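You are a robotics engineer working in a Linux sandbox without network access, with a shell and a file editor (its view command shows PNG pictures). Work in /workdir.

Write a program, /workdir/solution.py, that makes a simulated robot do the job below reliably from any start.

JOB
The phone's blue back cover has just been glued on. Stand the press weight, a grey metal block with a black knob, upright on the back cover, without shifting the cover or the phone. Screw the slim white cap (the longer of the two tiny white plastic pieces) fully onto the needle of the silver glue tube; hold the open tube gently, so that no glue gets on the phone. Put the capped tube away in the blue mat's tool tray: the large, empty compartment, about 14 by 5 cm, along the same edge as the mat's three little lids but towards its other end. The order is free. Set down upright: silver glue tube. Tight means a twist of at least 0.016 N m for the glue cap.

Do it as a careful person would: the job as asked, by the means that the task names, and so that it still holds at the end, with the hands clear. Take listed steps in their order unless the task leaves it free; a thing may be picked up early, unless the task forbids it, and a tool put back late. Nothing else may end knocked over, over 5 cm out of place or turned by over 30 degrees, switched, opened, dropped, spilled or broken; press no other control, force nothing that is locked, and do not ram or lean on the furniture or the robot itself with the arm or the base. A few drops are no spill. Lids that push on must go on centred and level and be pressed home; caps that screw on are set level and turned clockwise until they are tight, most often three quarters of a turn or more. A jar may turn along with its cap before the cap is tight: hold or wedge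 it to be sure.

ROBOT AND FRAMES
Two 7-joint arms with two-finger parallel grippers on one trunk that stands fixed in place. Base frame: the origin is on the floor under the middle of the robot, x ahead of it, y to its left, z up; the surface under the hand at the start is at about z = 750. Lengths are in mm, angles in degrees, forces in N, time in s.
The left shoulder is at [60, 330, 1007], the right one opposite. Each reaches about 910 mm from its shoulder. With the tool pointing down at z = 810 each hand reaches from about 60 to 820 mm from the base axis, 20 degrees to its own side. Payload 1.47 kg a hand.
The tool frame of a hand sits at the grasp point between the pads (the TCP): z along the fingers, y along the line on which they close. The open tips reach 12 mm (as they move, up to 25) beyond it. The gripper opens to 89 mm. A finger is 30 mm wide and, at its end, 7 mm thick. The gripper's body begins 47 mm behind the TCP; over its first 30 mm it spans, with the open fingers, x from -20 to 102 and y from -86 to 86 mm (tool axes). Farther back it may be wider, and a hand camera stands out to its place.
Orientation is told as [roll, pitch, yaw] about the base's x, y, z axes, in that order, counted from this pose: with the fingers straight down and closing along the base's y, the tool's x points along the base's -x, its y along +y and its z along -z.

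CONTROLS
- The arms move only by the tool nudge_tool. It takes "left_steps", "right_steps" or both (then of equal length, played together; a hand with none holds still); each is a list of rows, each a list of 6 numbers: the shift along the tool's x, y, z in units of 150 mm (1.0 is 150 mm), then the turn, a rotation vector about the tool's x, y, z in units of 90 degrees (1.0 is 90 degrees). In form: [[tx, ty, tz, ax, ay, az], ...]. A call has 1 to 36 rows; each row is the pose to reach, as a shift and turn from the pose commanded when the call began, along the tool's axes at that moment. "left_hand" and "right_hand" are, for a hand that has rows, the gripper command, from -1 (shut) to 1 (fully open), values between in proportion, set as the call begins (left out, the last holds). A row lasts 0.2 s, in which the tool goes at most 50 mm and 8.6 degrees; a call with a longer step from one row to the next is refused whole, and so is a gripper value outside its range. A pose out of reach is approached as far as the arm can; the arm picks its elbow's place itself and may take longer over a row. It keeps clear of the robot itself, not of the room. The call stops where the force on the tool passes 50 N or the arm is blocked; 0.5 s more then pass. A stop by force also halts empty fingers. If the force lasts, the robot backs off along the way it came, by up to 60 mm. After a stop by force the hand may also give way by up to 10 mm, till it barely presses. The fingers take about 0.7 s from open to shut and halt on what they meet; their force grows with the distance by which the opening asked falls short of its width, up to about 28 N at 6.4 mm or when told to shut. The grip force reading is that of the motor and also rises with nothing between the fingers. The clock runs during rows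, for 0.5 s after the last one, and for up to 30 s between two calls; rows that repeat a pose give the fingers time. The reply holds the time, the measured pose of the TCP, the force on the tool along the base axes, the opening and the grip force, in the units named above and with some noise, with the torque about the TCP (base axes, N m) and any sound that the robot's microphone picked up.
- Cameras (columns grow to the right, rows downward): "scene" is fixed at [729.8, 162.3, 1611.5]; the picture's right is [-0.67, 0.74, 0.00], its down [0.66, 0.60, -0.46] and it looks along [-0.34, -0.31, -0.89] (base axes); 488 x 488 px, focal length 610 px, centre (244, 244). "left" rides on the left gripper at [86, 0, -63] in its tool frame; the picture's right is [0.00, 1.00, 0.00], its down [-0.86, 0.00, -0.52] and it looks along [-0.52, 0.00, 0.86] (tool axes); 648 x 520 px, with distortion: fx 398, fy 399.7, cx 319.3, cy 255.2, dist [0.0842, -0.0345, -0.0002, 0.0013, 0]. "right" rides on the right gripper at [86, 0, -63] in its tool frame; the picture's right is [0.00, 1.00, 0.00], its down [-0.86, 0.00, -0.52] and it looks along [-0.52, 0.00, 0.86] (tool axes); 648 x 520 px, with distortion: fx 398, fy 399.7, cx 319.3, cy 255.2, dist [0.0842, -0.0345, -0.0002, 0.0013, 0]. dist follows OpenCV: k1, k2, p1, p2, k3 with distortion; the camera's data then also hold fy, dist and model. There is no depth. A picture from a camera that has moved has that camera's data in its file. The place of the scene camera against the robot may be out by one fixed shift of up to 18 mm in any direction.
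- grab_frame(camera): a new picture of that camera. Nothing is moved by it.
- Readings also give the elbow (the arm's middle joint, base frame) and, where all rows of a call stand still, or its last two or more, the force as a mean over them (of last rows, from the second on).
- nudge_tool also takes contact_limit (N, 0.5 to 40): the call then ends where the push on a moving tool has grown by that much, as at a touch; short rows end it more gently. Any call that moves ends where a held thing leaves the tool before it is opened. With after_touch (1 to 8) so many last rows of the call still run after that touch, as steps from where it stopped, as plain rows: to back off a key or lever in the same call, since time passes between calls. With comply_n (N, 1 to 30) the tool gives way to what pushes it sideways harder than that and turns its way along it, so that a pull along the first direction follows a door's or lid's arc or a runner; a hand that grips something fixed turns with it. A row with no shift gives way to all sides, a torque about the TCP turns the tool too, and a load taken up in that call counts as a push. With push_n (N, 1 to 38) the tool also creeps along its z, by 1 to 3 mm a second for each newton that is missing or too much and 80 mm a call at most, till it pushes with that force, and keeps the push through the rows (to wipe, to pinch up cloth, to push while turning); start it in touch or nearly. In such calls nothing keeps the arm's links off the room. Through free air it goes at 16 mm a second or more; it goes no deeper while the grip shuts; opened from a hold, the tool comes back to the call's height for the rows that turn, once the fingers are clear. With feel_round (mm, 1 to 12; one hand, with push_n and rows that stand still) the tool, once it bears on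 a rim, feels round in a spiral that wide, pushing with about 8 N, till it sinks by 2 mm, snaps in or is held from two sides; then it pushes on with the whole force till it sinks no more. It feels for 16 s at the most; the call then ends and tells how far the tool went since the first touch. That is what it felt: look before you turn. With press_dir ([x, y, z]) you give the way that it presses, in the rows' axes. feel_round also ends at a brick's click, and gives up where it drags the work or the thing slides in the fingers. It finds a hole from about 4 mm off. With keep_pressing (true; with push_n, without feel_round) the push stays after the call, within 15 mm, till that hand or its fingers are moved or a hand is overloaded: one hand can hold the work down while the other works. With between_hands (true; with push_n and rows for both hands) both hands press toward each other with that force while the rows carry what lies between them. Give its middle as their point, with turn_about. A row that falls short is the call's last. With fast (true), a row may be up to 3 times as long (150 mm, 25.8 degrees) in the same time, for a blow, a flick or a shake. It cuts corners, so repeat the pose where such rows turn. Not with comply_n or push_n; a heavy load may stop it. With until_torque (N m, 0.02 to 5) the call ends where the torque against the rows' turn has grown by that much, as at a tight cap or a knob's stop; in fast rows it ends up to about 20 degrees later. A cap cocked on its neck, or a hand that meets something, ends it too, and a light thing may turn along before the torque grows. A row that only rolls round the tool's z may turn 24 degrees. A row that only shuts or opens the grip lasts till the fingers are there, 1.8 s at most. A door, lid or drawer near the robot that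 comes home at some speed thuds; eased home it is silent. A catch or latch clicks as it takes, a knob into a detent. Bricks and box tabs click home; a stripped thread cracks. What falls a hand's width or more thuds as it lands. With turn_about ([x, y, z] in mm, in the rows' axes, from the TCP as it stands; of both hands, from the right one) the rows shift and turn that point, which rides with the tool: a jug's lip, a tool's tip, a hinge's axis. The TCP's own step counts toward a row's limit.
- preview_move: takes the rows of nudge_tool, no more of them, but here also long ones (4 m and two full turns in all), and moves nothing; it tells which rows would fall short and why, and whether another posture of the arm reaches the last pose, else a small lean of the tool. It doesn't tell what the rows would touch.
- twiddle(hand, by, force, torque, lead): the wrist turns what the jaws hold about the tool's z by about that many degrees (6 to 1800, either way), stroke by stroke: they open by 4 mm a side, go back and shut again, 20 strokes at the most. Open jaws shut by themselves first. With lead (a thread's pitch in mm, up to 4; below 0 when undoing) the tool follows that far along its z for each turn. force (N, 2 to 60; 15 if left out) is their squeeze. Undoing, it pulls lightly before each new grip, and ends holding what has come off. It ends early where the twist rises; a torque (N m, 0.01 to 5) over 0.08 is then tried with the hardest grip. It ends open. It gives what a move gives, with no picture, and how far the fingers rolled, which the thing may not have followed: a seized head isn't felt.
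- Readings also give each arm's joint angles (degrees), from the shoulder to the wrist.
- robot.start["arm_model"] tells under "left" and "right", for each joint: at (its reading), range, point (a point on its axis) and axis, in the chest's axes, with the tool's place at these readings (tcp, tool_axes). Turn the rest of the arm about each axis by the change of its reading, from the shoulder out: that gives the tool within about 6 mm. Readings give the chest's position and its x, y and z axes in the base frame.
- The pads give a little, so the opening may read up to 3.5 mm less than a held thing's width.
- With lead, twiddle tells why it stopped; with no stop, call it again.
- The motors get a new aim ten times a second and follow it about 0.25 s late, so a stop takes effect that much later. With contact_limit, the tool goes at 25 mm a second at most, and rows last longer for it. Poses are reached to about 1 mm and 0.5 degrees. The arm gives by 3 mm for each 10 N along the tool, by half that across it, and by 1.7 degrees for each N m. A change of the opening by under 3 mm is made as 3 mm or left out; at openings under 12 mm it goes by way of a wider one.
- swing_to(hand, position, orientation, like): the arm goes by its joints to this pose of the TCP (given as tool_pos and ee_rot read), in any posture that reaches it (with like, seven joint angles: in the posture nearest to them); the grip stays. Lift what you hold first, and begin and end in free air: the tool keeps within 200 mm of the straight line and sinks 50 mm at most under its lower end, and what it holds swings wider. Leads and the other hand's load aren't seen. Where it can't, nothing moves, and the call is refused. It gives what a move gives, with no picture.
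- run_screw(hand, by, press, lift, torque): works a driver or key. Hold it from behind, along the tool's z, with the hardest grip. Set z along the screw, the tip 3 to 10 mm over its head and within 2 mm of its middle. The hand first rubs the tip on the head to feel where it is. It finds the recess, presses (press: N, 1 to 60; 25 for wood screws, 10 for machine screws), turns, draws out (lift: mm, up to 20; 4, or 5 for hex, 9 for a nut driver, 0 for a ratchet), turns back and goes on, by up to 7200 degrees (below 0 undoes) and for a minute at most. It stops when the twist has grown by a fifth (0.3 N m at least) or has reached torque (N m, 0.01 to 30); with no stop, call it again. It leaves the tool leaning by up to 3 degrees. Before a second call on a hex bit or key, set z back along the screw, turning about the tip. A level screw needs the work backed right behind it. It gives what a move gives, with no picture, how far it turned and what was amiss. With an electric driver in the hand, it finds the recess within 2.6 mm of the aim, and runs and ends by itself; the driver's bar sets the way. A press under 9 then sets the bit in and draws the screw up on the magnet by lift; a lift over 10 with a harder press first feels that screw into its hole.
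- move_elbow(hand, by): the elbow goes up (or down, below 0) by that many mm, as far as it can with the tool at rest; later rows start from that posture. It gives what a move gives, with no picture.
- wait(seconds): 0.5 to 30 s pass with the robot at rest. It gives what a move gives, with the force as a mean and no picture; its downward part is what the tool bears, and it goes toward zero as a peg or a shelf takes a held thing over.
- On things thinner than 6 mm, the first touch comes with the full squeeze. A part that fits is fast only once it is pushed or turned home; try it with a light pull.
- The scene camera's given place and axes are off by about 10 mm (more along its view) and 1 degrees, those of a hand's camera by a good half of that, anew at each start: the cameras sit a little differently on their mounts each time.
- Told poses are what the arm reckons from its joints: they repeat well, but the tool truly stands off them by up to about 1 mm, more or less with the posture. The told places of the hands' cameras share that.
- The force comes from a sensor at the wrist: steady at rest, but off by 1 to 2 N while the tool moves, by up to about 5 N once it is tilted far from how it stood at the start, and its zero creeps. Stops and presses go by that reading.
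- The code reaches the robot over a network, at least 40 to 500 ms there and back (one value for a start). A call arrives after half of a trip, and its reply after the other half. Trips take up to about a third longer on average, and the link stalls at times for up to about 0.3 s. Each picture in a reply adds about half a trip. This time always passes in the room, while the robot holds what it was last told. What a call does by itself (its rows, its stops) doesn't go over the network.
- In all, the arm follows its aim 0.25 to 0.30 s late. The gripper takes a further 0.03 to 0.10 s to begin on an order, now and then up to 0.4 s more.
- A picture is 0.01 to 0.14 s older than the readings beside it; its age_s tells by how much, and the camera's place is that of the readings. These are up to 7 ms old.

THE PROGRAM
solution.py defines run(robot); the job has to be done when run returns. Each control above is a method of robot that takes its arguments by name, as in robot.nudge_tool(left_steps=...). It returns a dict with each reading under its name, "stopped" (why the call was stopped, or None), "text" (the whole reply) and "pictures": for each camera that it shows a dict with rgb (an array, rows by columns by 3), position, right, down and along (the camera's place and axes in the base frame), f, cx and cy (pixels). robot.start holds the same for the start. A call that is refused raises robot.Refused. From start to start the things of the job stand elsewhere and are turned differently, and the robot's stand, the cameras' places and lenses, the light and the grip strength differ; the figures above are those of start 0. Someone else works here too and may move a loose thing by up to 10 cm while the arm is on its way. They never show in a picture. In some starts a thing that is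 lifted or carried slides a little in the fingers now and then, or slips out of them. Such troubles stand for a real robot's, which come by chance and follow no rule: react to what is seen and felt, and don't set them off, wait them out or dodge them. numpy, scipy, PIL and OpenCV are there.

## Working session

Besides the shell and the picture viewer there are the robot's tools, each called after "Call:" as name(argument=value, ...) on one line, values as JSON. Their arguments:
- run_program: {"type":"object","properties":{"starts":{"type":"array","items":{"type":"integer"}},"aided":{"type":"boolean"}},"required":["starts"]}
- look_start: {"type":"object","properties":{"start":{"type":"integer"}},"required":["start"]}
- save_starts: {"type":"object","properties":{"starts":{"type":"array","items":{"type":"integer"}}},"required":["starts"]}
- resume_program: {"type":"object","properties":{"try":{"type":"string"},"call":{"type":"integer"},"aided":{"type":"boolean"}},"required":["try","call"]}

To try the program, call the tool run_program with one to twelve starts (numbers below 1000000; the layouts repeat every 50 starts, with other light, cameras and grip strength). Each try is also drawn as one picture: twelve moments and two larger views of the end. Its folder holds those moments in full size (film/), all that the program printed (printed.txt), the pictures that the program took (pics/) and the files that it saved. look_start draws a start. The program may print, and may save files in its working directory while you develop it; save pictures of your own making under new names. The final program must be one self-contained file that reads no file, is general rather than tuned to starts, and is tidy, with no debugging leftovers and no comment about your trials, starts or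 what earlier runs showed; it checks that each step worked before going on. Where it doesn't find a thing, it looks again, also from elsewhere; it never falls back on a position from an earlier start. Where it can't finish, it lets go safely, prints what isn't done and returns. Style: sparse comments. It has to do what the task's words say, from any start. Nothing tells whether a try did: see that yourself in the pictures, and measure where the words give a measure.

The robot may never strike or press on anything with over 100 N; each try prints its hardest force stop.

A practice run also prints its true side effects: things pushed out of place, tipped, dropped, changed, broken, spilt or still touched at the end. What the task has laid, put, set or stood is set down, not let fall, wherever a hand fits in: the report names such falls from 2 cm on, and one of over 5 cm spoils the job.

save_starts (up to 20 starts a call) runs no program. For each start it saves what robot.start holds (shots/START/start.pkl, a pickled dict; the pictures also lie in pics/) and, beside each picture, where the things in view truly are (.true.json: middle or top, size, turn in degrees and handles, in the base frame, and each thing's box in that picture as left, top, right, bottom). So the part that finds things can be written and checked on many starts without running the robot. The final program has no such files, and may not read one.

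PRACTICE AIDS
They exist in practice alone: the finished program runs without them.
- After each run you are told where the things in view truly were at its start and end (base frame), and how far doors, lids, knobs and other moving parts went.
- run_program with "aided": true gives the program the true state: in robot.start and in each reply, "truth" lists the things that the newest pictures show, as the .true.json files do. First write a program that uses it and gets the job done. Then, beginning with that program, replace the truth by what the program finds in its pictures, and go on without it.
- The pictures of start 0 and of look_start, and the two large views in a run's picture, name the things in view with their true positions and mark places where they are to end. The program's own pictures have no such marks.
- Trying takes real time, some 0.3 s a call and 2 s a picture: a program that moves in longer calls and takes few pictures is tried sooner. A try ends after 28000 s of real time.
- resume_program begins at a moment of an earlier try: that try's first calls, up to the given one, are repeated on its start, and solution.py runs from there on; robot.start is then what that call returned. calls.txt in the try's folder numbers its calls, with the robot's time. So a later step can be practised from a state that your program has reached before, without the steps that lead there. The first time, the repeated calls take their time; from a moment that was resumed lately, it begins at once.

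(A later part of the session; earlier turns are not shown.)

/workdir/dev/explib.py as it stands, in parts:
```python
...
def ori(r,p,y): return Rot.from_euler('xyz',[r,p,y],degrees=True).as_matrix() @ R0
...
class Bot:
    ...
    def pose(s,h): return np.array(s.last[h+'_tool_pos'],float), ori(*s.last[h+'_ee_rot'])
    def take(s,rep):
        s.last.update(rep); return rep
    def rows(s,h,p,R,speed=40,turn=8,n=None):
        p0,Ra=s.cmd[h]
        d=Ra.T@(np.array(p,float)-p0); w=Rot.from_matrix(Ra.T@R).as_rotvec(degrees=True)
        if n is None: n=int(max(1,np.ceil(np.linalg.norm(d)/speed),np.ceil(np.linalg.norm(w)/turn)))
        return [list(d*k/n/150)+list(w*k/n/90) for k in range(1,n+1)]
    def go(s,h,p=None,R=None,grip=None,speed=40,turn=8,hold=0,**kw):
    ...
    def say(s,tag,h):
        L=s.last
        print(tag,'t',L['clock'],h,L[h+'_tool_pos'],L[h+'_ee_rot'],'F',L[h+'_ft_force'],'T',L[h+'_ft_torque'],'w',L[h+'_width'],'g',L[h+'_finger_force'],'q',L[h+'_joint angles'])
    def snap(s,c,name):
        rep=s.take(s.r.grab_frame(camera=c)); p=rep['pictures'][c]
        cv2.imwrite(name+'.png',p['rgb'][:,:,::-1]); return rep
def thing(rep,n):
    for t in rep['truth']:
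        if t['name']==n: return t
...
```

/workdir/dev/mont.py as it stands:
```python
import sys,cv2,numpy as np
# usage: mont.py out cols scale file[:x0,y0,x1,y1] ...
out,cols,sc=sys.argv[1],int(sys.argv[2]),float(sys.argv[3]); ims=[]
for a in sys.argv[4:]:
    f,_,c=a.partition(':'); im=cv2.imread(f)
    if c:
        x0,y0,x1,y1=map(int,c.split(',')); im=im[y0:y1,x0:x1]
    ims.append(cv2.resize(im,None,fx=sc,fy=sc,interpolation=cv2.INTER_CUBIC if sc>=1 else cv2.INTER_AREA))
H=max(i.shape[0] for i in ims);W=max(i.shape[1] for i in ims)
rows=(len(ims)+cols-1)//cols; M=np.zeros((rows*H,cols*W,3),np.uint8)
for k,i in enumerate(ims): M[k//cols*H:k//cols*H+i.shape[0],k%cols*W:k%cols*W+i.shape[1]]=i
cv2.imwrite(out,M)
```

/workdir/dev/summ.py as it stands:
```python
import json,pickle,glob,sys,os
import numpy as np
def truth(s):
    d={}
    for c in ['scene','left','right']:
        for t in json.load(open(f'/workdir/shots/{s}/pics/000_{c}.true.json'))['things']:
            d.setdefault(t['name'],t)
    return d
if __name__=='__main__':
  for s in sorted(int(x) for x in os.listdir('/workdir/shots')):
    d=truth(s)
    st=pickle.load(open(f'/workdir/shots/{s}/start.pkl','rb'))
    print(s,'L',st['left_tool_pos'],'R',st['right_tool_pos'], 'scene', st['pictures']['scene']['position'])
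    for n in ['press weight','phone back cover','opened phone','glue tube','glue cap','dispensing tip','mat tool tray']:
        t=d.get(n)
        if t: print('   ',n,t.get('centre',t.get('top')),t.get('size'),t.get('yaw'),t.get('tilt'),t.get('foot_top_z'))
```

Call:
run_program(starts=[0], aided=true)

```text
start 0: the program ran to its end; ended at 85 s after 74 calls; force stops 0; side effects: none; picture: runs/021_start0/film.png
truly, at the start (base frame, mm): press weight middle [718.0, -95.0, 776.0], turned 63.0 degrees; phone back cover middle [484.0, 25.0, 762.0], turned -90.0 degrees; glue tube middle [501.0, -112.0, 766.0], turned 171.0 degrees; mat tool tray top [622.0, -137.0, 753.0], turned -90.0 degrees; glue cap middle [483.0, 139.0, 757.0], turned -175.0 degrees; paste jar lid middle [423.0, 300.0, 769.0], turned -90.0 degrees; stained wipe middle [458.0, 271.0, 754.0], its own corners [[463.0, 239.0, 750.0], [457.0, 232.0, 751.0], [450.0, 239.0, 752.0], [450.0, 248.0, 753.0]], 31% lying open; solder paste jar middle [423.0, 300.0, 760.0], turned -90.0 degrees; holder thumb screw middle [546.0, 282.0, 772.0], turned to 0.0 degrees (shut 0.0, open 360.0); opened phone middle [484.0, 25.0, 757.0], turned -83.0 degrees; screwdriver swivel cap middle [455.0, -286.0, 759.0], turned to 0.0 degrees (shut 0.0, open 360.0); dispensing tip middle [593.0, 151.0, 756.0], turned -144.0 degrees; holder backstop middle [546.0, 282.0, 760.0], slid to 0.0 (shut 0.0, open 20.0); metal opening pick middle [585.0, 105.0, 755.0], turned -90.0 degrees; sensor ribbon middle [462.0, -18.0, 762.0]; precision screwdriver middle [520.0, -297.0, 757.0], turned 81.0 degrees
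truly, at the end (base frame, mm): press weight middle [718.0, -95.0, 776.0], turned 63.0 degrees; phone back cover middle [484.0, 25.0, 762.0], turned -90.0 degrees; glue tube middle [497.0, -141.0, 766.0], turned 170.0 degrees; mat tool tray top [622.0, -137.0, 753.0], turned -90.0 degrees; silicone repair mat middle [510.0, -31.0, 754.0], turned -90.0 degrees; sensor ribbon middle [462.0, -18.0, 762.0]; opened phone middle [484.0, 25.0, 757.0], turned -83.0 degrees; precision screwdriver middle [520.0, -297.0, 757.0], turned 81.0 degrees; paste jar lid middle [423.0, 300.0, 769.0], turned -90.0 degrees; solder paste jar middle [423.0, 300.0, 760.0], turned -90.0 degrees; stained wipe middle [458.0, 271.0, 754.0], its own corners [[463.0, 239.0, 750.0], [457.0, 232.0, 751.0], [450.0, 239.0, 752.0], [450.0, 248.0, 753.0]], 31% lying open; plastic pry card middle [634.0, 3.0, 753.0], turned -90.0 degrees; holder thumb screw middle [546.0, 282.0, 772.0], turned to 0.0 degrees (shut 0.0, open 360.0); yellow spudger middle [640.0, 3.0, 757.0], turned -90.0 degrees; holder backstop middle [546.0, 282.0, 760.0], slid to 0.0 (shut 0.0, open 20.0); sprung holder jaw middle [592.0, 272.0, 762.0], slid to -0.0 (shut 0.0, open 24.0)
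truly, parts that move: holder thumb screw turns from 0 (shut) to 360 (open) degrees: 0 at the start, 0 to 0 on the way, 0 at the end; screwdriver swivel cap turns from 0 (shut) to 360 (open) degrees: 0 at the start, 0 to 0 on the way, 0 at the end; holder backstop slides from 0 (shut) to 20 (open) mm: 0 at the start, 0 to 0 on the way, 0 at the end; sprung holder jaw slides from 0 (shut) to 24 (open) mm: -0 at the start, -0 to -0 on the way, -0 at the end; stripper switch slides from 0 (shut) to 8 (open) mm: 0 at the start, 0 to 0 on the way, 0 at the end; holder side jaw slides from 0 (shut) to 16 (open) mm: 0 at the start, 0 to 0 on the way, 0 at the end; right mat lid turns from 0 (shut) to 150 (open) degrees: -0 at the start, -0 to -0 on the way, -0 at the end
30.8 0.0
('glue tube', [497.0, -142.0, 766.0], 170.0, 90, [753.0, 780.0]) 14.691096518292785 31.2 1.2
cmd 28.3 [(30.4, 6.9), (30.4, 7.1), (30.4, 7.3)]
cmd 28.6 [(30.4, 7.6), (30.4, 7.9), (30.4, 8.3)]
cmd 28.8 [(30.8, 6.3), (30.8, 6.2), (30.8, 5.9)]
cmd 28.9 [(30.8, 6.2), (30.8, 5.9), (30.8, 5.5)]
cmd 29.0 [(30.8, 5.8), (30.8, 5.8), (30.8, 4.8)]
cmd 29.1 [(30.8, 6.1), (30.8, 5.9), (30.8, 5.9)]
cmd 29.2 [(30.8, 4.2), (30.8, 3.6), (30.8, 3.7)]
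cmd 29.3 [(30.8, 3.9), (30.8, 3.5), (30.8, 4.1)]
cmd 29.4 [(30.8, 5.5), (30.8, 6.0), (30.8, 5.6)]
cmd 29.6 [(30.8, 3.8), (30.8, 3.7), (30.8, 4.0)]
cmd 29.3 [(30.8, 6.8), (30.8, 6.5), (30.8, 6.0)]
cmd 29.2 [(30.8, 4.1), (30.8, 4.1), (30.8, 4.0)]
cmd 29.1 [(30.8, 4.2), (30.8, 5.2), (30.8, 4.8)]
cmd 29.0 [(30.8, 6.5), (30.8, 6.1), (30.8, 5.9)]
cmd 28.9 [(30.8, 6.3), (30.8, 5.8), (30.8, 5.7)]
cmd 28.8 [(30.8, 5.5), (30.8, 5.6), (30.8, 5.6)]
```

```bash
cd /workdir; rm -f pics/m.png; python3 dev/mont.py pics/m.png 3 0.8 runs/021_start0/x.png runs/021_start0/drag.png runs/021_start0/end.png
```

```text
(no output)
```

View /workdir/pics/m.png

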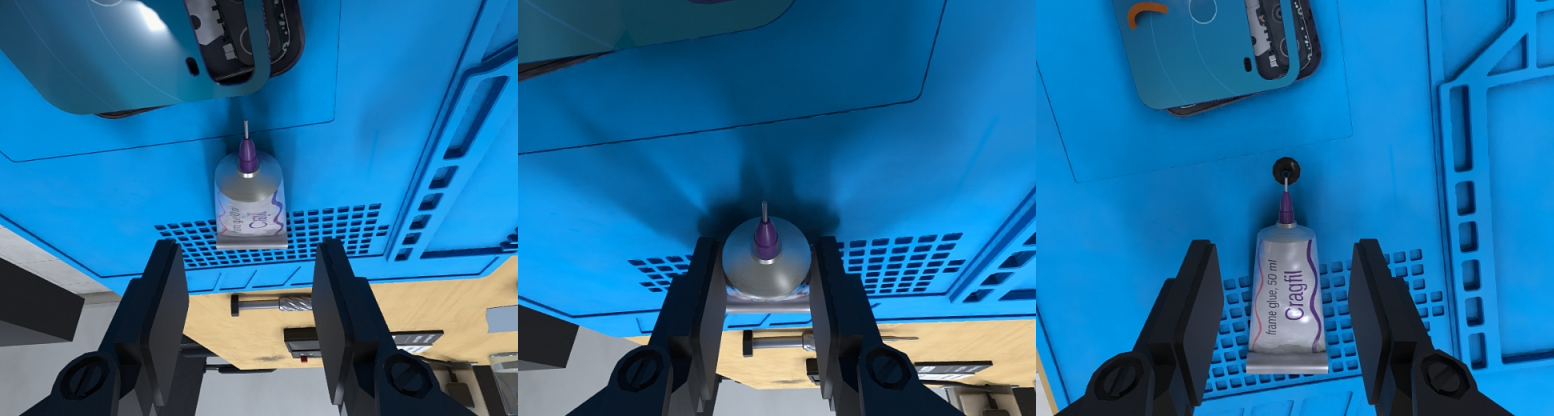

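```bash
cd /workdir; cat > dev/e15.py <<'EOF'
def run(robot):
    b=Bot(robot); data=[]
    def shot(h,tag):
        rep=b.take(robot.grab_frame(camera=h)); data.append(dict(h=h,tag=tag,pic=rep['pictures'][h],pos=rep[h+'_tool_pos'],rot=rep[h+'_ee_rot'],w=rep[h+'_width'],truth=rep['truth']))
    def cam(h,c,lean,yaw,dist,**kw):
        R=ori(0,lean,yaw); al=R@np.array([-0.517,0,0.856]); p=np.array(c)-al*dist-R@np.array([86,0,-63.])
        y0=b.yaw[h]; 
        if abs(yaw-y0)>150: b.go(h,R=ori(0,10,(yaw+y0)/2))
        b.yaw[h]=yaw
        b.go(h,p,R,hold=1,**kw)
    b.yaw={'left':0,'right':0}
    m=np.array(thing(robot.start,'phone back cover')['centre'])
    b.go('left',[400,380,1000])
    cam('right',m+[-10,-56,0],31,-180,420); shot('right','over')
    for dx,dy in ((110,-150),(110,0),(110,130),(-30,-170)):
        cam('right',m+[dx,dy,0],31,-180,230); shot('right','tile')
    for h,sg in (('right',-1),('left',1)):
        for lean,yaw in ((31,135),(0,200),(45,90),(-10,90),(10,20)):
            cam(h,m+[0,0,0],lean,sg*yaw,210); shot(h,'cal')
        cam(h,m+[-55,0,0],20,sg*90,190)
        for w in (88.8,60,40,20,0):
            b.go(h,grip=w,hold=1); shot(h,'fing')
        b.go(h,[400,sg*380,1000],ori(0,0,sg*90),grip=88.8)
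    pickle.dump(data,open('data.pkl','wb'))
    for p,R in (([898,-320,814],ori(0,0,-180)),([898,-320,814],ori(0,30,-180))):
        r=b.rows('right',p,R,speed=100,turn=30)
        rep=robot.preview_move(right_steps=[[float(x) for x in q] for q in r]); print({k:v for k,v in rep.items() if k in('text','stopped') or not k.startswith(('left_','right_','chest'))})
    print(robot.start['arm_model']['right'])
EOF
cat dev/explib.py dev/e15.py > solution.py
```

```text
(no output)
```

Call:
run_program(starts=[0,1,3], aided=true)

```text
start 0: the program crashed; ended at 9 s after 4 calls; force stops 0; side effects: none; picture: runs/022_start0/film.png
truly, at the start (base frame, mm): press weight middle [718.0, -95.0, 776.0], turned 63.0 degrees; phone back cover middle [484.0, 25.0, 762.0], turned -90.0 degrees; glue tube middle [501.0, -112.0, 766.0], turned 171.0 degrees; mat tool tray top [622.0, -137.0, 753.0], turned -90.0 degrees; glue cap middle [483.0, 139.0, 757.0], turned -175.0 degrees; paste jar lid middle [423.0, 300.0, 769.0], turned -90.0 degrees; stained wipe middle [458.0, 271.0, 754.0], its own corners [[463.0, 239.0, 750.0], [457.0, 232.0, 751.0], [450.0, 239.0, 752.0], [450.0, 248.0, 753.0]], 31% lying open; solder paste jar middle [423.0, 300.0, 760.0], turned -90.0 degrees; holder thumb screw middle [546.0, 282.0, 772.0], turned to 0.0 degrees (shut 0.0, open 360.0); opened phone middle [484.0, 25.0, 757.0], turned -83.0 degrees; screwdriver swivel cap middle [455.0, -286.0, 759.0], turned to 0.0 degrees (shut 0.0, open 360.0); dispensing tip middle [593.0, 151.0, 756.0], turned -144.0 degrees; holder backstop middle [546.0, 282.0, 760.0], slid to 0.0 (shut 0.0, open 20.0); metal opening pick middle [585.0, 105.0, 755.0], turned -90.0 degrees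; sensor ribbon middle [462.0, -18.0, 762.0]; precision screwdriver middle [520.0, -297.0, 757.0], turned 81.0 degrees
truly, at the end (base frame, mm): press weight middle [718.0, -95.0, 776.0], turned 63.0 degrees; phone back cover middle [484.0, 25.0, 762.0], turned -90.0 degrees; glue tube middle [501.0, -112.0, 766.0], turned 171.0 degrees; mat tool tray top [622.0, -137.0, 753.0], turned -90.0 degrees; paste jar lid middle [423.0, 300.0, 769.0], turned -90.0 degrees; solder paste jar middle [423.0, 300.0, 760.0], turned -90.0 degrees; stained wipe middle [458.0, 271.0, 754.0], its own corners [[463.0, 239.0, 750.0], [457.0, 232.0, 751.0], [450.0, 239.0, 752.0], [450.0, 248.0, 753.0]], 31% lying open; holder thumb screw middle [546.0, 282.0, 772.0], turned to 0.0 degrees (shut 0.0, open 360.0); holder backstop middle [546.0, 282.0, 760.0], slid to 0.0 (shut 0.0, open 20.0); stripper switch middle [638.0, 399.0, 801.0], slid to 0.0 (shut 0.0, open 8.0); sensor ribbon middle [462.0, -18.0, 762.0]; sprung holder jaw middle [592.0, 272.0, 762.0], slid to -0.0 (shut 0.0, open 24.0); circuit board holder middle [589.0, 275.0, 760.0], turned -102.0 degrees; opened phone middle [484.0, 25.0, 757.0], turned -83.0 degrees; glue stripper motor middle [651.0, 366.0, 774.0], turned 22.0 degrees; silicone repair mat middle [510.0, -31.0, 754.0], turned -90.0 degrees
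truly, parts that move: holder thumb screw turns from 0 (shut) to 360 (open) degrees: 0 at the start, 0 to 0 on the way, 0 at the end; screwdriver swivel cap turns from 0 (shut) to 360 (open) degrees: 0 at the start, 0 to 0 on the way, 0 at the end; holder backstop slides from 0 (shut) to 20 (open) mm: 0 at the start, 0 to 0 on the way, 0 at the end; stripper switch slides from 0 (shut) to 8 (open) mm: 0 at the start, 0 to 0 on the way, 0 at the end; sprung holder jaw slides from 0 (shut) to 24 (open) mm: -0 at the start, -0 to -0 on the way, -0 at the end
Traceback (most recent call last):
  File "solution.py", line 85, in run
    cam('right',m+[-10,-56,0],31,-180,420); shot('right','over')
                                            ~~~~^^^^^^^^^^^^^^^^
  File "solution.py", line 75, in shot
    rep=b.take(robot.grab_frame(camera=h)); data.append(dict(h=h,tag=tag,pic=rep['pictures'][h],pos=rep[h+'_tool_pos'],rot=rep[h+'_ee_rot'],w=rep[h+'_width'],truth=rep['truth']))
                                                                                                    ~~~^^^^^^^^^^^^^^^
KeyError: 'right_tool_pos'

start 1: the program crashed; ended at 7 s after 4 calls; force stops 0; side effects: none; picture: runs/022_start1/film.png
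truly, at the start (base frame, mm): press weight middle [719.0, -90.0, 776.0], turned 113.0 degrees; phone back cover middle [484.0, 75.0, 762.0], turned -90.0 degrees; glue tube middle [501.0, -62.0, 766.0], turned 171.0 degrees; mat tool tray top [622.0, -87.0, 753.0], turned -90.0 degrees; glue cap middle [483.0, 189.0, 757.0], turned -175.0 degrees; opened phone middle [484.0, 75.0, 757.0], turned -83.0 degrees; sensor ribbon middle [462.0, 32.0, 762.0]; metal opening pick middle [585.0, 155.0, 755.0], turned -90.0 degrees; paste jar lid middle [423.0, 350.0, 769.0], turned -90.0 degrees; stained wipe middle [458.0, 321.0, 754.0], its own corners [[463.0, 289.0, 750.0], [457.0, 282.0, 751.0], [450.0, 289.0, 752.0], [450.0, 298.0, 753.0]], 31% lying open; dispensing tip middle [593.0, 201.0, 756.0], turned -144.0 degrees; silicone repair mat middle [510.0, 19.0, 754.0], turned -90.0 degrees; holder thumb screw middle [546.0, 332.0, 772.0], turned to 0.0 degrees (shut 0.0, open 360.0); solder paste jar middle [423.0, 350.0, 760.0], turned -90.0 degrees; holder backstop middle [546.0, 332.0, 760.0], slid to 0.0 (shut 0.0, open 20.0); middle mat lid middle [635.0, 166.0, 759.0], turned to -0.0 degrees (shut 0.0, open 150.0)
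truly, at the end (base frame, mm): press weight middle [719.0, -90.0, 776.0], turned 113.0 degrees; phone back cover middle [484.0, 75.0, 762.0], turned -90.0 degrees; glue tube middle [501.0, -62.0, 766.0], turned 171.0 degrees; mat tool tray top [622.0, -87.0, 753.0], turned -90.0 degrees; paste jar lid middle [423.0, 350.0, 769.0], turned -90.0 degrees; solder paste jar middle [423.0, 350.0, 760.0], turned -90.0 degrees; stained wipe middle [458.0, 321.0, 754.0], its own corners [[463.0, 289.0, 750.0], [457.0, 282.0, 751.0], [450.0, 289.0, 752.0], [450.0, 298.0, 753.0]], 31% lying open; holder thumb screw middle [546.0, 332.0, 772.0], turned to 0.0 degrees (shut 0.0, open 360.0); holder backstop middle [546.0, 332.0, 760.0], slid to 0.0 (shut 0.0, open 20.0); sprung holder jaw middle [592.0, 322.0, 762.0], slid to -0.0 (shut 0.0, open 24.0); stripper switch middle [638.0, 449.0, 801.0], slid to 0.0 (shut 0.0, open 8.0); glue cap middle [483.0, 189.0, 757.0], turned -175.0 degrees; circuit board holder middle [589.0, 325.0, 760.0], turned -102.0 degrees; glue stripper motor middle [651.0, 416.0, 774.0], turned 22.0 degrees; holder side jaw middle [643.0, 325.0, 762.0], slid to 0.0 (shut 0.0, open 16.0); charger switch middle [506.0, -499.0, 769.0], slid to 0.0 (shut 0.0, open 10.0)
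truly, parts that move: holder thumb screw turns from 0 (shut) to 360 (open) degrees: 0 at the start, 0 to 0 on the way, 0 at the end; holder backstop slides from 0 (shut) to 20 (open) mm: 0 at the start, 0 to 0 on the way, 0 at the end; middle mat lid turns from 0 (shut) to 150 (open) degrees: -0 at the start, -0 to -0 on the way, -0 at the end; sprung holder jaw slides from 0 (shut) to 24 (open) mm: -0 at the start, -0 to -0 on the way, -0 at the end; stripper switch slides from 0 (shut) to 8 (open) mm: 0 at the start, 0 to 0 on the way, 0 at the end; holder side jaw slides from 0 (shut) to 16 (open) mm: 0 at the start, 0 to 0 on the way, 0 at the end; stripper rod turns from 0 (shut) to 360 (open) degrees: 0 at the start, 0 to 0 on the way, 0 at the end; charger switch slides from 0 (shut) to 10 (open) mm: 0 at the start, 0 to 0 on the way, 0 at the end
  short [ -69.1 -541.4    2. ] ["right hand out of reach, approached as far as the arm can: row 3 (row 3: the arm would meet the robot's body; short by 38.0 mm and 6.0 degrees)"]
  stopped None [ -69.1 -541.4    2. ] ["right hand out of reach, approached as far as the arm can: row 3 (row 3: the arm would meet the robot's body; short by 38.0 mm and 6.0 degrees)"]
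Traceback (most recent call last):
  File "solution.py", line 85, in run
    cam('right',m+[-10,-56,0],31,-180,420); shot('right','over')
                                            ~~~~^^^^^^^^^^^^^^^^
  File "solution.py", line 75, in shot
    rep=b.take(robot.grab_frame(camera=h)); data.append(dict(h=h,tag=tag,pic=rep['pictures'][h],pos=rep[h+'_tool_pos'],rot=rep[h+'_ee_rot'],w=rep[h+'_width'],truth=rep['truth']))
                                                                                                    ~~~^^^^^^^^^^^^^^^
KeyError: 'right_tool_pos'

start 3: the program crashed; ended at 8 s after 4 calls; force stops 0; side effects: none; picture: runs/022_start3/film.png
truly, at the start (base frame, mm): press weight middle [820.0, -4.0, 776.0], turned -93.0 degrees; phone back cover middle [434.0, 75.0, 762.0], turned -90.0 degrees; glue tube middle [451.0, -62.0, 766.0], turned 171.0 degrees; mat tool tray top [572.0, -87.0, 753.0], turned -90.0 degrees; glue cap middle [433.0, 189.0, 757.0], turned -175.0 degrees; holder thumb screw middle [496.0, 332.0, 772.0], turned to 0.0 degrees (shut 0.0, open 360.0); dispensing tip middle [543.0, 201.0, 756.0], turned -144.0 degrees; paste jar lid middle [373.0, 350.0, 769.0], turned -90.0 degrees; opened phone middle [434.0, 75.0, 757.0], turned -83.0 degrees; stained wipe middle [408.0, 321.0, 754.0], its own corners [[413.0, 289.0, 750.0], [407.0, 282.0, 751.0], [400.0, 289.0, 752.0], [400.0, 298.0, 753.0]], 31% lying open; metal opening pick middle [535.0, 155.0, 755.0], turned -90.0 degrees; holder backstop middle [496.0, 332.0, 760.0], slid to 0.0 (shut 0.0, open 20.0); screwdriver swivel cap middle [405.0, -236.0, 759.0], turned to 0.0 degrees (shut 0.0, open 360.0); solder paste jar middle [373.0, 350.0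, 760.0], turned -90.0 degrees; sensor ribbon middle [412.0, 32.0, 762.0]; precision screwdriver middle [470.0, -247.0, 757.0], turned 81.0 degrees
truly, at the end (base frame, mm): press weight middle [820.0, -4.0, 776.0], turned -93.0 degrees; phone back cover middle [434.0, 75.0, 762.0], turned -90.0 degrees; glue tube middle [451.0, -62.0, 766.0], turned 171.0 degrees; mat tool tray top [572.0, -87.0, 753.0], turned -90.0 degrees; paste jar lid middle [373.0, 350.0, 769.0], turned -90.0 degrees; solder paste jar middle [373.0, 350.0, 760.0], turned -90.0 degrees; holder thumb screw middle [496.0, 332.0, 772.0], turned to 0.0 degrees (shut 0.0, open 360.0); stained wipe middle [408.0, 321.0, 754.0], its own corners [[413.0, 289.0, 750.0], [407.0, 282.0, 751.0], [400.0, 289.0, 752.0], [400.0, 298.0, 753.0]], 31% lying open; holder backstop middle [496.0, 332.0, 760.0], slid to 0.0 (shut 0.0, open 20.0); stripper switch middle [588.0, 449.0, 801.0], slid to 0.0 (shut 0.0, open 8.0); sprung holder jaw middle [542.0, 322.0, 762.0], slid to -0.0 (shut 0.0, open 24.0); circuit board holder middle [539.0, 325.0, 760.0], turned -102.0 degrees; glue stripper motor middle [601.0, 416.0, 774.0], turned 22.0 degrees; glue cap middle [433.0, 189.0, 757.0], turned -175.0 degrees; holder side jaw middle [593.0, 325.0, 762.0], slid to 0.0 (shut 0.0, open 16.0); sensor ribbon middle [412.0, 32.0, 762.0]
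truly, parts that move: holder thumb screw turns from 0 (shut) to 360 (open) degrees: 0 at the start, 0 to 0 on the way, 0 at the end; holder backstop slides from 0 (shut) to 20 (open) mm: 0 at the start, 0 to 0 on the way, 0 at the end; screwdriver swivel cap turns from 0 (shut) to 360 (open) degrees: 0 at the start, 0 to 0 on the way, 0 at the end; stripper switch slides from 0 (shut) to 8 (open) mm: 0 at the start, 0 to 0 on the way, 0 at the end; sprung holder jaw slides from 0 (shut) to 24 (open) mm: -0 at the start, -0 to -0 on the way, -0 at the end; holder side jaw slides from 0 (shut) to 16 (open) mm: 0 at the start, 0 to 0 on the way, 0 at the end; stripper rod turns from 0 (shut) to 360 (open) degrees: 0 at the start, 0 to 0 on the way, 0 at the end
Traceback (most recent call last):
  File "solution.py", line 85, in run
    cam('right',m+[-10,-56,0],31,-180,420); shot('right','over')
                                            ~~~~^^^^^^^^^^^^^^^^
  File "solution.py", line 75, in shot
    rep=b.take(robot.grab_frame(camera=h)); data.append(dict(h=h,tag=tag,pic=rep['pictures'][h],pos=rep[h+'_tool_pos'],rot=rep[h+'_ee_rot'],w=rep[h+'_width'],truth=rep['truth']))
                                                                                                    ~~~^^^^^^^^^^^^^^^
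KeyError: 'right_tool_pos'
```

```bash
cd /workdir; cat > dev/chk.py <<'EOF'
import pickle,numpy as np,sys
sys.path.insert(0,'dev')
from summ import truth
f=lambda v:' '.join('%d'%round(x) for x in v)
for s in range(0,40):
    st=pickle.load(open(f'shots/{s}/start.pkl','rb')); T=truth(s)
    g=lambda k: f(T[k]['centre'][:2]) if k in T else '-'
    print(s,'L',f(st['left_tool_pos']),'|',f(st['left_ee_rot']),'R',f(st['right_tool_pos']),'|',f(st['right_ee_rot']),'|',f(st['right_joint angles']),'ph',g('phone back cover'),'w',g('press weight'))
print(st['arm_model']['right']); print([j['range'] for j in st['arm_model']['left']['joints']] if 'joints' in st['arm_model']['left'] else st['arm_model']['left'])
EOF
python3 dev/chk.py
```

```text
0 L 435 158 990 | 0 0 0 R 428 -177 1019 | 0 0 0 | 82 -26 -50 124 -21 75 -140 ph 484 25 w 718 -95
1 L 432 166 1035 | 0 0 0 R 354 -602 1086 | 0 0 0 | -52 -15 8 113 2 82 135 ph 484 75 w 719 -90
2 L 440 143 1055 | 0 0 0 R 420 -193 1016 | 0 0 0 | 81 -30 -50 126 -23 76 -139 ph 434 25 w 659 -167
3 L 417 200 1044 | 0 0 0 R 418 -197 1080 | 0 0 0 | 81 -30 -46 116 -21 86 -139 ph 434 75 w 820 -4
4 L 422 192 1077 | 0 0 0 R 432 -165 1045 | 0 0 0 | 85 -24 -51 118 -19 79 -139 ph 534 25 w 757 54
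5 L 375 113 1084 | 0 0 0 R 430 -248 1007 | 0 0 0 | 87 -43 -57 127 -36 82 -136 ph 484 -25 w 719 -141
6 L 493 204 989 | 0 0 0 R 427 -178 1039 | 0 0 0 | 82 -26 -49 121 -20 78 -140 ph 534 75 w 767 -26
7 L 450 107 1002 | 0 0 0 R 526 -337 1020 | 0 0 0 | 98 -40 -77 108 -39 84 -151 ph 484 -25 w 855 -333
8 L 458 69 1028 | 0 0 0 R 430 -288 997 | 0 0 0 | 83 -48 -58 129 -39 83 -138 ph 484 -25 w 718 -151
9 L 453 97 1008 | 0 0 0 R 413 -210 1026 | 0 0 0 | 65 -27 -38 127 -17 76 -146 ph 434 -25 w 663 -85
10 L 422 190 1027 | 0 0 0 R 442 -139 1007 | 0 0 0 | 61 -11 -32 120 -6 69 -148 ph 534 75 w 755 -44
11 L 373 122 1069 | 0 0 0 R 570 -297 984 | 0 0 0 | 114 -42 -89 103 -42 81 -147 ph 534 25 w 767 -124
12 L 434 160 1053 | 0 0 0 R 465 -303 1011 | 0 0 0 | 86 -42 -63 121 -37 83 -144 ph 434 -25 w 669 -31
13 L 377 108 1081 | 0 0 0 R 413 -208 1018 | 0 0 0 | 79 -33 -48 127 -25 78 -138 ph 384 25 w 754 -25
14 L 443 133 1048 | 0 0 0 R 386 -255 1064 | 0 0 0 | 63 -37 -36 126 -21 86 -145 ph 484 -25 w 713 -171
15 L 445 127 1015 | 0 0 0 R 401 -230 1076 | 0 0 0 | 64 -31 -36 122 -18 85 -146 ph 484 -25 w 704 -46
16 L 416 203 1069 | 0 0 0 R 538 -261 996 | 0 0 0 | -72 23 91 110 -24 73 -153 ph 484 25 w 719 19
17 L 421 193 1035 | 0 0 0 R 426 -182 1079 | 0 0 0 | 83 -27 -48 115 -20 85 -140 ph 484 25 w 832 -71
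18 L 446 123 1032 | 0 0 0 R 440 -249 1012 | 0 0 0 | 90 -44 -59 124 -37 83 -135 ph 484 25 w 714 -86
19 L 445 124 1016 | 0 0 0 R 408 -218 1039 | 0 0 0 | 79 -36 -47 125 -25 82 -138 ph 534 25 w 753 -113
20 L 440 144 1032 | 0 0 0 R 484 -224 990 | 0 0 0 | 97 -30 -71 119 -30 74 -142 ph 434 -25 w 673 -24
21 L 419 196 1030 | 0 0 0 R 479 -251 1005 | 0 0 0 | 103 -49 -68 118 -44 87 -133 ph 434 25 w 819 -62
22 L 384 75 1054 | 0 0 0 R 406 -223 1062 | 0 0 0 | 65 -30 -37 123 -18 82 -146 ph 534 -25 w 802 -123
23 L 442 137 1031 | 0 0 0 R 428 -178 1009 | 0 0 0 | 82 -26 -51 125 -21 73 -139 ph 484 25 w 708 -142
24 L 444 131 1022 | 0 0 0 R 400 -232 1038 | 0 0 0 | 76 -39 -45 127 -27 83 -138 ph 484 25 w 714 -68
25 L 484 123 1028 | 0 0 0 R 385 -258 1068 | 0 0 0 | 63 -38 -36 126 -21 86 -145 ph 534 -25 w 771 -182
26 L 441 142 1025 | 0 0 0 R 386 -256 1058 | 0 0 0 | 63 -38 -36 128 -21 85 -145 ph 484 -25 w 712 -238
27 L 429 174 1002 | 0 0 0 R 410 -214 1083 | 0 0 0 | 79 -34 -44 118 -23 88 -139 ph 434 25 w 820 -53
28 L 452 99 1034 | 0 0 0 R 473 -382 1011 | 0 0 0 | 78 -42 -66 119 -38 83 -155 ph 434 -25 w 666 -212
29 L 429 174 1052 | 0 0 0 R 414 -290 1018 | 0 0 0 | 66 -38 -46 130 -27 79 -148 ph 434 25 w 657 -190
30 L 413 209 1021 | 0 0 0 R 443 -134 1053 | 0 0 0 | 56 -11 -26 113 -5 77 -149 ph 434 75 w 669 60
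31 L 421 192 1028 | 0 0 0 R 429 -176 1079 | 0 0 0 | 84 -26 -48 114 -19 84 -140 ph 484 25 w 869 41
32 L 494 204 992 | 0 0 0 R 486 -228 994 | 0 0 0 | 75 -13 -57 120 -12 68 -157 ph 534 25 w 778 -137
33 L 375 112 1071 | 0 0 0 R 379 -267 1063 | 0 0 0 | 62 -40 -36 128 -22 86 -145 ph 534 -25 w 898 -320
34 L 402 231 1088 | 0 0 0 R 439 -147 1027 | 0 0 0 | 83 -18 -50 118 -15 74 -142 ph 484 75 w 715 12
35 L 375 113 1079 | 0 0 0 R 423 -187 1038 | 0 0 0 | 81 -29 -48 122 -22 79 -139 ph 534 75 w 885 -232
36 L 382 88 1075 | 0 0 0 R 442 -322 994 | 0 0 0 | 80 -48 -60 128 -40 83 -143 ph 534 -25 w 765 -217
37 L 432 167 1048 | 0 0 0 R 428 -175 1062 | 0 0 0 | 84 -26 -49 117 -20 82 -139 ph 534 25 w 767 -72
38 L 380 96 1077 | 0 0 0 R 478 -237 1014 | 0 0 0 | 91 -29 -66 118 -27 76 -145 ph 484 25 w 716 -151
39 L 403 228 1056 | 0 0 0 R 441 -139 987 | 0 0 0 | 52 -10 -24 123 -4 66 -150 ph 434 75 w 819 0
{'at': [52.26, -9.74, -24.16, 123.2, -4.37, 65.78, -149.79], 'range': [[-175.0, 175.0], [-116.0, 118.0], [-175.0, 175.0], [-3.0, 181.0], [-175.0, 175.0], [-95.0, 178.0], [-175.0, 175.0]], 'point': [[60.0, -330.0, 0.0], [60.0, -330.0, 0.0], [29.7, -369.2, 288.8], [75.5, -345.0, 296.9], [375.8, -177.0, 226.7], [375.8, -177.0, 226.7], [441.5, -138.8, 129.7]], 'axis': [[0.0, 0.0, 1.0], [-0.7908, 0.6121, 0.0], [-0.1036, -0.1338, 0.9856], [-0.4747, 0.8774, 0.0692], [0.7881, 0.4587, -0.4105], [-0.5032, 0.8642, -0.0003], [-0.0001, -0.0004, -1.0]], 'slides': [False, False, False, False, False, False, False], 'tcp': [441.5, -138.9, -20.1], 'tool_axes': [[-1.0, 0.0, 0.0001], [0.0, 1.0, -0.0004], [-0.0001, -0.0004, -1.0]]}
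{'at': [36.59, -24.79, -16.15, 125.21, -6.82, 78.76, -156.78], 'range': [[-175.0, 175.0], [-116.0, 118.0], [-175.0, 175.0], [-3.0, 181.0], [-175.0, 175.0], [-95.0, 178.0], [-175.0, 175.0]], 'point': [[60.0, 330.0, 0.0], [60.0, 330.0, 0.0], [-38.6, 403.2, 266.0], [6.8, 387.7, 287.1], [333.0, 257.9, 296.0], [333.0, 257.9, 296.0], [402.9, 228.0, 199.1]], 'axis': [[0.0, 0.0, -1.0], [0.5961, 0.8029, 0.0], [0.3367, -0.2499, -0.9078], [0.3698, 0.9218, -0.1166], [-0.9017, 0.3863, 0.1944], [0.3938, 0.9192, -0.0002], [-0.0004, 0.0004, 1.0]], 'slides': [False, False, False, False, False, False, False], 'tcp': [403.0, 227.9, 49.3], 'tool_axes': [[-1.0, -0.0006, -0.0004], [-0.0006, 1.0, -0.0004], [0.0004, -0.0004, -1.0]]}
```

```bash
cd /workdir; cat > dev/ik.py <<'EOF'
import pickle,numpy as np,sys
sys.path.insert(0,'dev')
from explib import ori
from scipy.spatial.transform import Rotation as Rot
from scipy.optimize import least_squares
st=pickle.load(open('shots/0/start.pkl','rb')); M=st['arm_model']; CH=np.array([0,0,1007.])
def fk(h,q,pts=False):
    m=M[h]; R=np.eye(3); t=np.zeros(3); P=[]
    for a,p,q0,qi in zip(m['axis'],m['point'],m['at'],q):
        P.append(R@np.array(p)+t+CH)
        r=Rot.from_rotvec(np.array(a)/np.linalg.norm(a)*(qi-q0),degrees=True).as_matrix(); p=np.array(p)
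        t=R@(p-r@p)+t; R=R@r
    out=R@np.array(m['tcp'])+t+CH, R@np.array(m['tool_axes']).T
    return out+(P,) if pts else out
def ik(h,p,R,q0,w=0.02):
    rg=np.array(M[h]['range']); q0=np.array(q0,float)
    def f(q):
        a,b=fk(h,q); return np.r_[a-p,3*Rot.from_matrix(b@R.T).as_rotvec(degrees=True),w*(q-q0)]
    s=least_squares(f,np.clip(q0,rg[:,0]+1,rg[:,1]-1),bounds=(rg[:,0],rg[:,1])); return s.x,np.linalg.norm(s.fun[:6])
if __name__=='__main__':
    QR=[30,10,-15,115,0,60,0]; QL=[40,0,-15,120,0,60,-60]
    def show(h,p,lean,yaw,q0):
        q,e=ik(h,np.array(p,float),ori(0,lean,yaw),q0); print(h,p,lean,yaw,np.round(q).astype(int),'err %.1f'%e,'elbow',np.round(fk(h,q,True)[2][3]))
    show('right',[430,-30,1060],31,-180,QR); show('right',[430,-250,1020],0,-135,QR); show('right',[400,-380,1000],0,-90,QR)
    show('left',[400,380,1000],0,90,QL); show('left',[430,300,980],0,90,QL)
    for w in ((898,-320),(885,-232),(869,41),(855,-333),(820,-4),(757,54),(669,60)):
        for lean in (0,15,30,45):
            az=np.degrees(np.arctan2(w[1]+330,w[0]-60))
            show('right',[w[0],w[1],870],lean,round(az-180),[az,40,0,60,0,60,0])
EOF
python3 dev/ik.py
```

```text
right [430, -30, 1060] 31 -180 [ 33 -17  13 128 -24  49  59] err 0.0 elbow [  23. -340. 1302.]
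right [430, -250, 1020] 0 -135 [ 31 -20 -17 128  -6  72 -27] err 0.0 elbow [  22. -371. 1299.]
right [400, -380, 1000] 0 -90 [ 32 -32 -33 136 -18  72 -82] err 0.0 elbow [ -24. -416. 1279.]
left [400, 380, 1000] 0 90 [ 25 -30 -28 136 -14  71 -85] err 0.0 elbow [ -25.  397. 1284.]
left [430, 300, 980] 0 90 [ 31 -21 -24 134  -9  66 -77] err 0.0 elbow [  18.  380. 1297.]
right [898, -320, 870] 0 -179 [ 1 74  0 23  0 65  0] err 70.0 elbow [ 356. -326. 1038.]
right [898, -320, 870] 15 -179 [ 1 75  0 23  0 58  0] err 34.7 elbow [ 357. -327. 1033.]
right [898, -320, 870] 30 -179 [ 1 76  0 24  0 50  0] err 0.8 elbow [ 357. -327. 1027.]
right [898, -320, 870] 45 -179 [ 0 60  0 63  0 12 -1] err 0.0 elbow [ 339. -328. 1110.]
right [885, -232, 870] 0 -173 [ 7 74  0 23  0 66  0] err 65.6 elbow [ 354. -295. 1040.]
right [885, -232, 870] 15 -173 [ 7 75  0 23  0 60  0] err 30.1 elbow [ 354. -295. 1034.]
right [885, -232, 870] 30 -173 [ 7 68  0 39  0 43  0] err 0.0 elbow [ 349. -296. 1069.]
right [885, -232, 870] 45 -173 [ 7 58  0 67  0 11  0] err 0.0 elbow [ 334. -298. 1119.]
right [869, 41, 870] 0 -155 [25 76  0 23  0 55  0] err 102.5 elbow [ 330. -206. 1028.]
right [869, 41, 870] 15 -155 [25 77  0 23  0 48  0] err 69.1 elbow [ 330. -206. 1021.]
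right [869, 41, 870] 30 -155 [25 79  0 23  0 40  0] err 37.9 elbow [ 331. -206. 1011.]
right [869, 41, 870] 45 -155 [24 82  1 23  0 28 -1] err 11.0 elbow [ 330. -206.  996.]
right [855, -333, 870] 0 -180 [ 0 72  0 23  0 73  0] err 44.6 elbow [ 355. -331. 1046.]
right [855, -333, 870] 15 -180 [ 0 73  0 23  0 67  0] err 8.3 elbow [ 356. -331. 1042.]
right [855, -333, 870] 30 -180 [ 0 54  0 64  0 32  0] err 0.0 elbow [ 327. -331. 1139.]
right [855, -333, 870] 45 -180 [-1 50  0 81  0  4  0] err 0.0 elbow [ 317. -332. 1157.]
right [820, -4, 870] 0 -157 [23 73  0 23  0 67  0] err 63.3 elbow [ 332. -213. 1040.]
right [820, -4, 870] 15 -157 [23 74  0 23  0 60  0] err 27.7 elbow [ 332. -213. 1035.]
right [820, -4, 870] 30 -157 [23 65  0 43  0 41  0] err 0.0 elbow [ 325. -216. 1081.]
right [820, -4, 870] 45 -157 [23 57  0 68  0 10  0] err 0.0 elbow [ 311. -221. 1124.]
right [757, 54, 870] 0 -151 [29 72  0 23  0 73  0] err 45.0 elbow [ 318. -188. 1046.]
right [757, 54, 870] 15 -151 [29 73  0 23  0 67  0] err 8.7 elbow [ 319. -187. 1042.]
right [757, 54, 870] 30 -151 [29 54  0 64  0 32  0] err 0.0 elbow [ 294. -201. 1137.]
right [757, 54, 870] 45 -151 [29 50  0 81  0  4  0] err 0.0 elbow [ 286. -206. 1156.]
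right [669, 60, 870] 0 -147 [33 70  0 23  0 86  0] err 4.2 elbow [ 307. -172. 1057.]
right [669, 60, 870] 15 -147 [33 45  0 72  0 48  0] err 0.0 elbow [ 267. -198. 1175.]
right [669, 60, 870] 30 -147 [32 38  0 92  0 20 -1] err 0.0 elbow [ 247. -211. 1206.]
right [669, 60, 870] 45 -147 [ 32  37   1 104   0  -6   0] err 0.0 elbow [ 246. -214. 1208.]
```

```bash
cd /workdir; python3 - <<'EOF'
s=open('dev/e15.py').read()
s=s.replace("pos=rep[h+'_tool_pos'],rot=rep[h+'_ee_rot'],w=rep[h+'_width']","pos=b.last[h+'_tool_pos'],rot=b.last[h+'_ee_rot'],w=b.last[h+'_width']")
s=s.replace("""    b.yaw={'left':0,'right':0}
""","""    b.yaw={'left':90,'right':-135}
    b.take(robot.swing_to(hand='left',position=[400,380,1000],orientation=[0,0,90],like=[25,-30,-28,136,-14,71,-85])); b.cmd['left']=b.pose('left'); b.say('sw','left')
    b.take(robot.swing_to(hand='right',position=[430,-250,1020],orientation=[0,0,-135],like=[31,-20,-17,128,-6,72,-27])); b.cmd['right']=b.pose('right'); b.say('sw','right')
""").replace("    b.go('left',[400,380,1000])\n","").replace("    print(robot.start['arm_model']['right'])\n","")
s=s.replace("b.go(h,p,R,hold=1,**kw)","b.go(h,p,R,hold=1,turn=7,**kw)")
s=s.replace("    pickle.dump(data,","    print(b.snap('right','x').keys())\n    pickle.dump(data,")
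open('dev/e15.py','w').write(s)
EOF
cat dev/explib.py dev/e15.py > solution.py
```

```text
(no output)
```

Call:
run_program(starts=[1], aided=true)

```text
start 1: the program ran to its end; ended at 75 s after 59 calls; force stops 0; side effects: none; picture: runs/023_start1/film.png
truly, at the start (base frame, mm): press weight middle [719.0, -90.0, 776.0], turned 113.0 degrees; phone back cover middle [484.0, 75.0, 762.0], turned -90.0 degrees; glue tube middle [501.0, -62.0, 766.0], turned 171.0 degrees; mat tool tray top [622.0, -87.0, 753.0], turned -90.0 degrees; glue cap middle [483.0, 189.0, 757.0], turned -175.0 degrees; opened phone middle [484.0, 75.0, 757.0], turned -83.0 degrees; sensor ribbon middle [462.0, 32.0, 762.0]; metal opening pick middle [585.0, 155.0, 755.0], turned -90.0 degrees; paste jar lid middle [423.0, 350.0, 769.0], turned -90.0 degrees; stained wipe middle [458.0, 321.0, 754.0], its own corners [[463.0, 289.0, 750.0], [457.0, 282.0, 751.0], [450.0, 289.0, 752.0], [450.0, 298.0, 753.0]], 31% lying open; dispensing tip middle [593.0, 201.0, 756.0], turned -144.0 degrees; silicone repair mat middle [510.0, 19.0, 754.0], turned -90.0 degrees; holder thumb screw middle [546.0, 332.0, 772.0], turned to 0.0 degrees (shut 0.0, open 360.0); solder paste jar middle [423.0, 350.0, 760.0], turned -90.0 degrees; holder backstop middle [546.0, 332.0, 760.0], slid to 0.0 (shut 0.0, open 20.0); middle mat lid middle [635.0, 166.0, 759.0], turned to -0.0 degrees (shut 0.0, open 150.0)
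truly, at the end (base frame, mm): press weight middle [719.0, -90.0, 776.0], turned 113.0 degrees; phone back cover middle [484.0, 75.0, 762.0], turned -90.0 degrees; glue tube middle [501.0, -62.0, 766.0], turned 171.0 degrees; mat tool tray top [622.0, -87.0, 753.0], turned -90.0 degrees; paste jar lid middle [423.0, 350.0, 769.0], turned -90.0 degrees; solder paste jar middle [423.0, 350.0, 760.0], turned -90.0 degrees; stained wipe middle [458.0, 321.0, 754.0], its own corners [[463.0, 289.0, 750.0], [457.0, 282.0, 751.0], [450.0, 289.0, 752.0], [450.0, 298.0, 753.0]], 31% lying open; charger switch middle [506.0, -499.0, 769.0], slid to 0.0 (shut 0.0, open 10.0); battery charger middle [533.0, -447.0, 758.0], turned -90.0 degrees; screwdriver swivel cap middle [455.0, -236.0, 759.0], turned to 0.0 degrees (shut 0.0, open 360.0); precision screwdriver middle [520.0, -247.0, 757.0], turned 81.0 degrees; sprung holder jaw middle [592.0, 322.0, 762.0], slid to -0.0 (shut 0.0, open 24.0); glue cap middle [483.0, 189.0, 757.0], turned -175.0 degrees; circuit board holder middle [589.0, 325.0, 760.0], turned -102.0 degrees; glue stripper motor middle [651.0, 416.0, 774.0], turned 22.0 degrees; holder side jaw middle [643.0, 325.0, 762.0], slid to 0.0 (shut 0.0, open 16.0)
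truly, parts that move: holder thumb screw turns from 0 (shut) to 360 (open) degrees: 0 at the start, 0 to 0 on the way, 0 at the end; holder backstop slides from 0 (shut) to 20 (open) mm: 0 at the start, 0 to 0 on the way, 0 at the end; middle mat lid turns from 0 (shut) to 150 (open) degrees: -0 at the start, -0 to -0 on the way, -0 at the end; sprung holder jaw slides from 0 (shut) to 24 (open) mm: -0 at the start, -0 to -0 on the way, -0 at the end; stripper switch slides from 0 (shut) to 8 (open) mm: 0 at the start, 0 to 0 on the way, 0 at the end; holder side jaw slides from 0 (shut) to 16 (open) mm: 0 at the start, 0 to 0 on the way, 0 at the end; stripper rod turns from 0 (shut) to 360 (open) degrees: 0 at the start, 0 to 0 on the way, 0 at the end; screwdriver swivel cap turns from 0 (shut) to 360 (open) degrees: 0 at the start, 0 to 0 on the way, 0 at the end
ot_top_z': [750.0, 802.0]}, {'name': 'phone back cover', 'centre': [484.0, 75.0, 762.0], 'size': [155.0, 72.0, 2.0], 'yaw': -90.0, 'tilt': 1, 'foot_top_z': [760.0, 763.0]}, {'name': 'glue tube', 'centre': [501.0, -62.0, 766.0], 'size': [42.0, 27.0, 106.0], 'yaw': 171.0, 'tilt': 90, 'foot_top_z': [753.0, 780.0]}, {'name': 'mat tool tray', 'top': [622.0, -87.0, 753.0], 'size': [136.0, 45.0], 'yaw': -90.0}, {'name': 'paste jar lid', 'centre': [423.0, 350.0, 769.0], 'size': [32.0, 32.0, 9.0], 'yaw': -90.0, 'tilt': 0, 'foot_top_z': [764.0, 774.0]}, {'name': 'solder paste jar', 'centre': [423.0, 350.0, 760.0], 'size': [31.0, 31.0, 21.0], 'yaw': -90.0, 'tilt': 0, 'foot_top_z': [750.0, 771.0]}, {'name': 'stained wipe', 'centre': [458.0, 321.0, 754.0], 'corners': [[494.0, 317.0, 753.0], [461.0, 354.0, 755.0], [422.0, 319.0, 754.0], [457.0, 282.0, 751.0]], 'top_z': 764.0, 'own_corners': [[463.0, 289.0, 750.0], [457.0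, 282.0, 751.0], [450.0, 289.0, 752.0], [450.0, 298.0, 753.0]], 'lies_open': 0.31}, {'name': 'charger switch', 'centre': [506.0, -499.0, 769.0], 'handles': [[506.0, -499.0, 770.0]], 'moves': 'slides', 'axis': [1.0, 0.0, 0.0], 'now': 0.0, 'shut_open': [0.0, 10.0]}, {'name': 'battery charger', 'centre': [533.0, -447.0, 758.0], 'size': [150.0, 92.0, 16.0], 'yaw': -90.0, 'tilt': 0, 'foot_top_z': [750.0, 766.0]}, {'name': 'screwdriver swivel cap', 'centre': [455.0, -236.0, 759.0], 'moves': 'turns', 'axis': [0.99, -0.16, -0.03], 'pivot': [451.0, -235.0, 759.0], 'now': 0.0, 'shut_open': [0.0, 360.0]}, {'name': 'precision screwdriver', 'centre': [520.0, -247.0, 757.0], 'size': [13.0, 13.0, 126.0], 'yaw': 81.0, 'tilt': 92, 'foot_top_z': [749.0, 765.0]}, {'name': 'sprung holder jaw', 'centre': [592.0, 322.0, 762.0], 'handles': [[593.0, 322.0, 766.0]], 'moves': 'slides', 'axis': [-0.98, 0.22, 0.0], 'now': -0.0, 'shut_open': [0.0, 24.0]}, {'name': 'glue cap', 'centre': [483.0, 189.0, 757.0], 'size': [9.0, 9.0, 26.0], 'yaw': -175.0, 'tilt': 92, 'foot_top_z': [752.0, 762.0]}, {'name': 'circuit board holder', 'centre': [589.0, 325.0, 760.0], 'size': [84.0, 117.0, 21.0], 'yaw': -102.0, 'tilt': 0, 'foot_top_z': [750.0, 771.0]}, {'name': 'glue stripper motor', 'centre': [651.0, 416.0, 774.0], 'size': [46.0, 48.0, 112.0], 'yaw': 22.0, 'tilt': 90, 'foot_top_z': [750.0, 798.0]}, {'name': 'holder side jaw', 'centre': [643.0, 325.0, 762.0], 'handles': [[643.0, 325.0, 766.0]], 'moves': 'slides', 'axis': [0.22, 0.98, 0.0], 'now': 0.0, 'shut_open': [0.0, 16.0]}], 'pictures': {}}
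```

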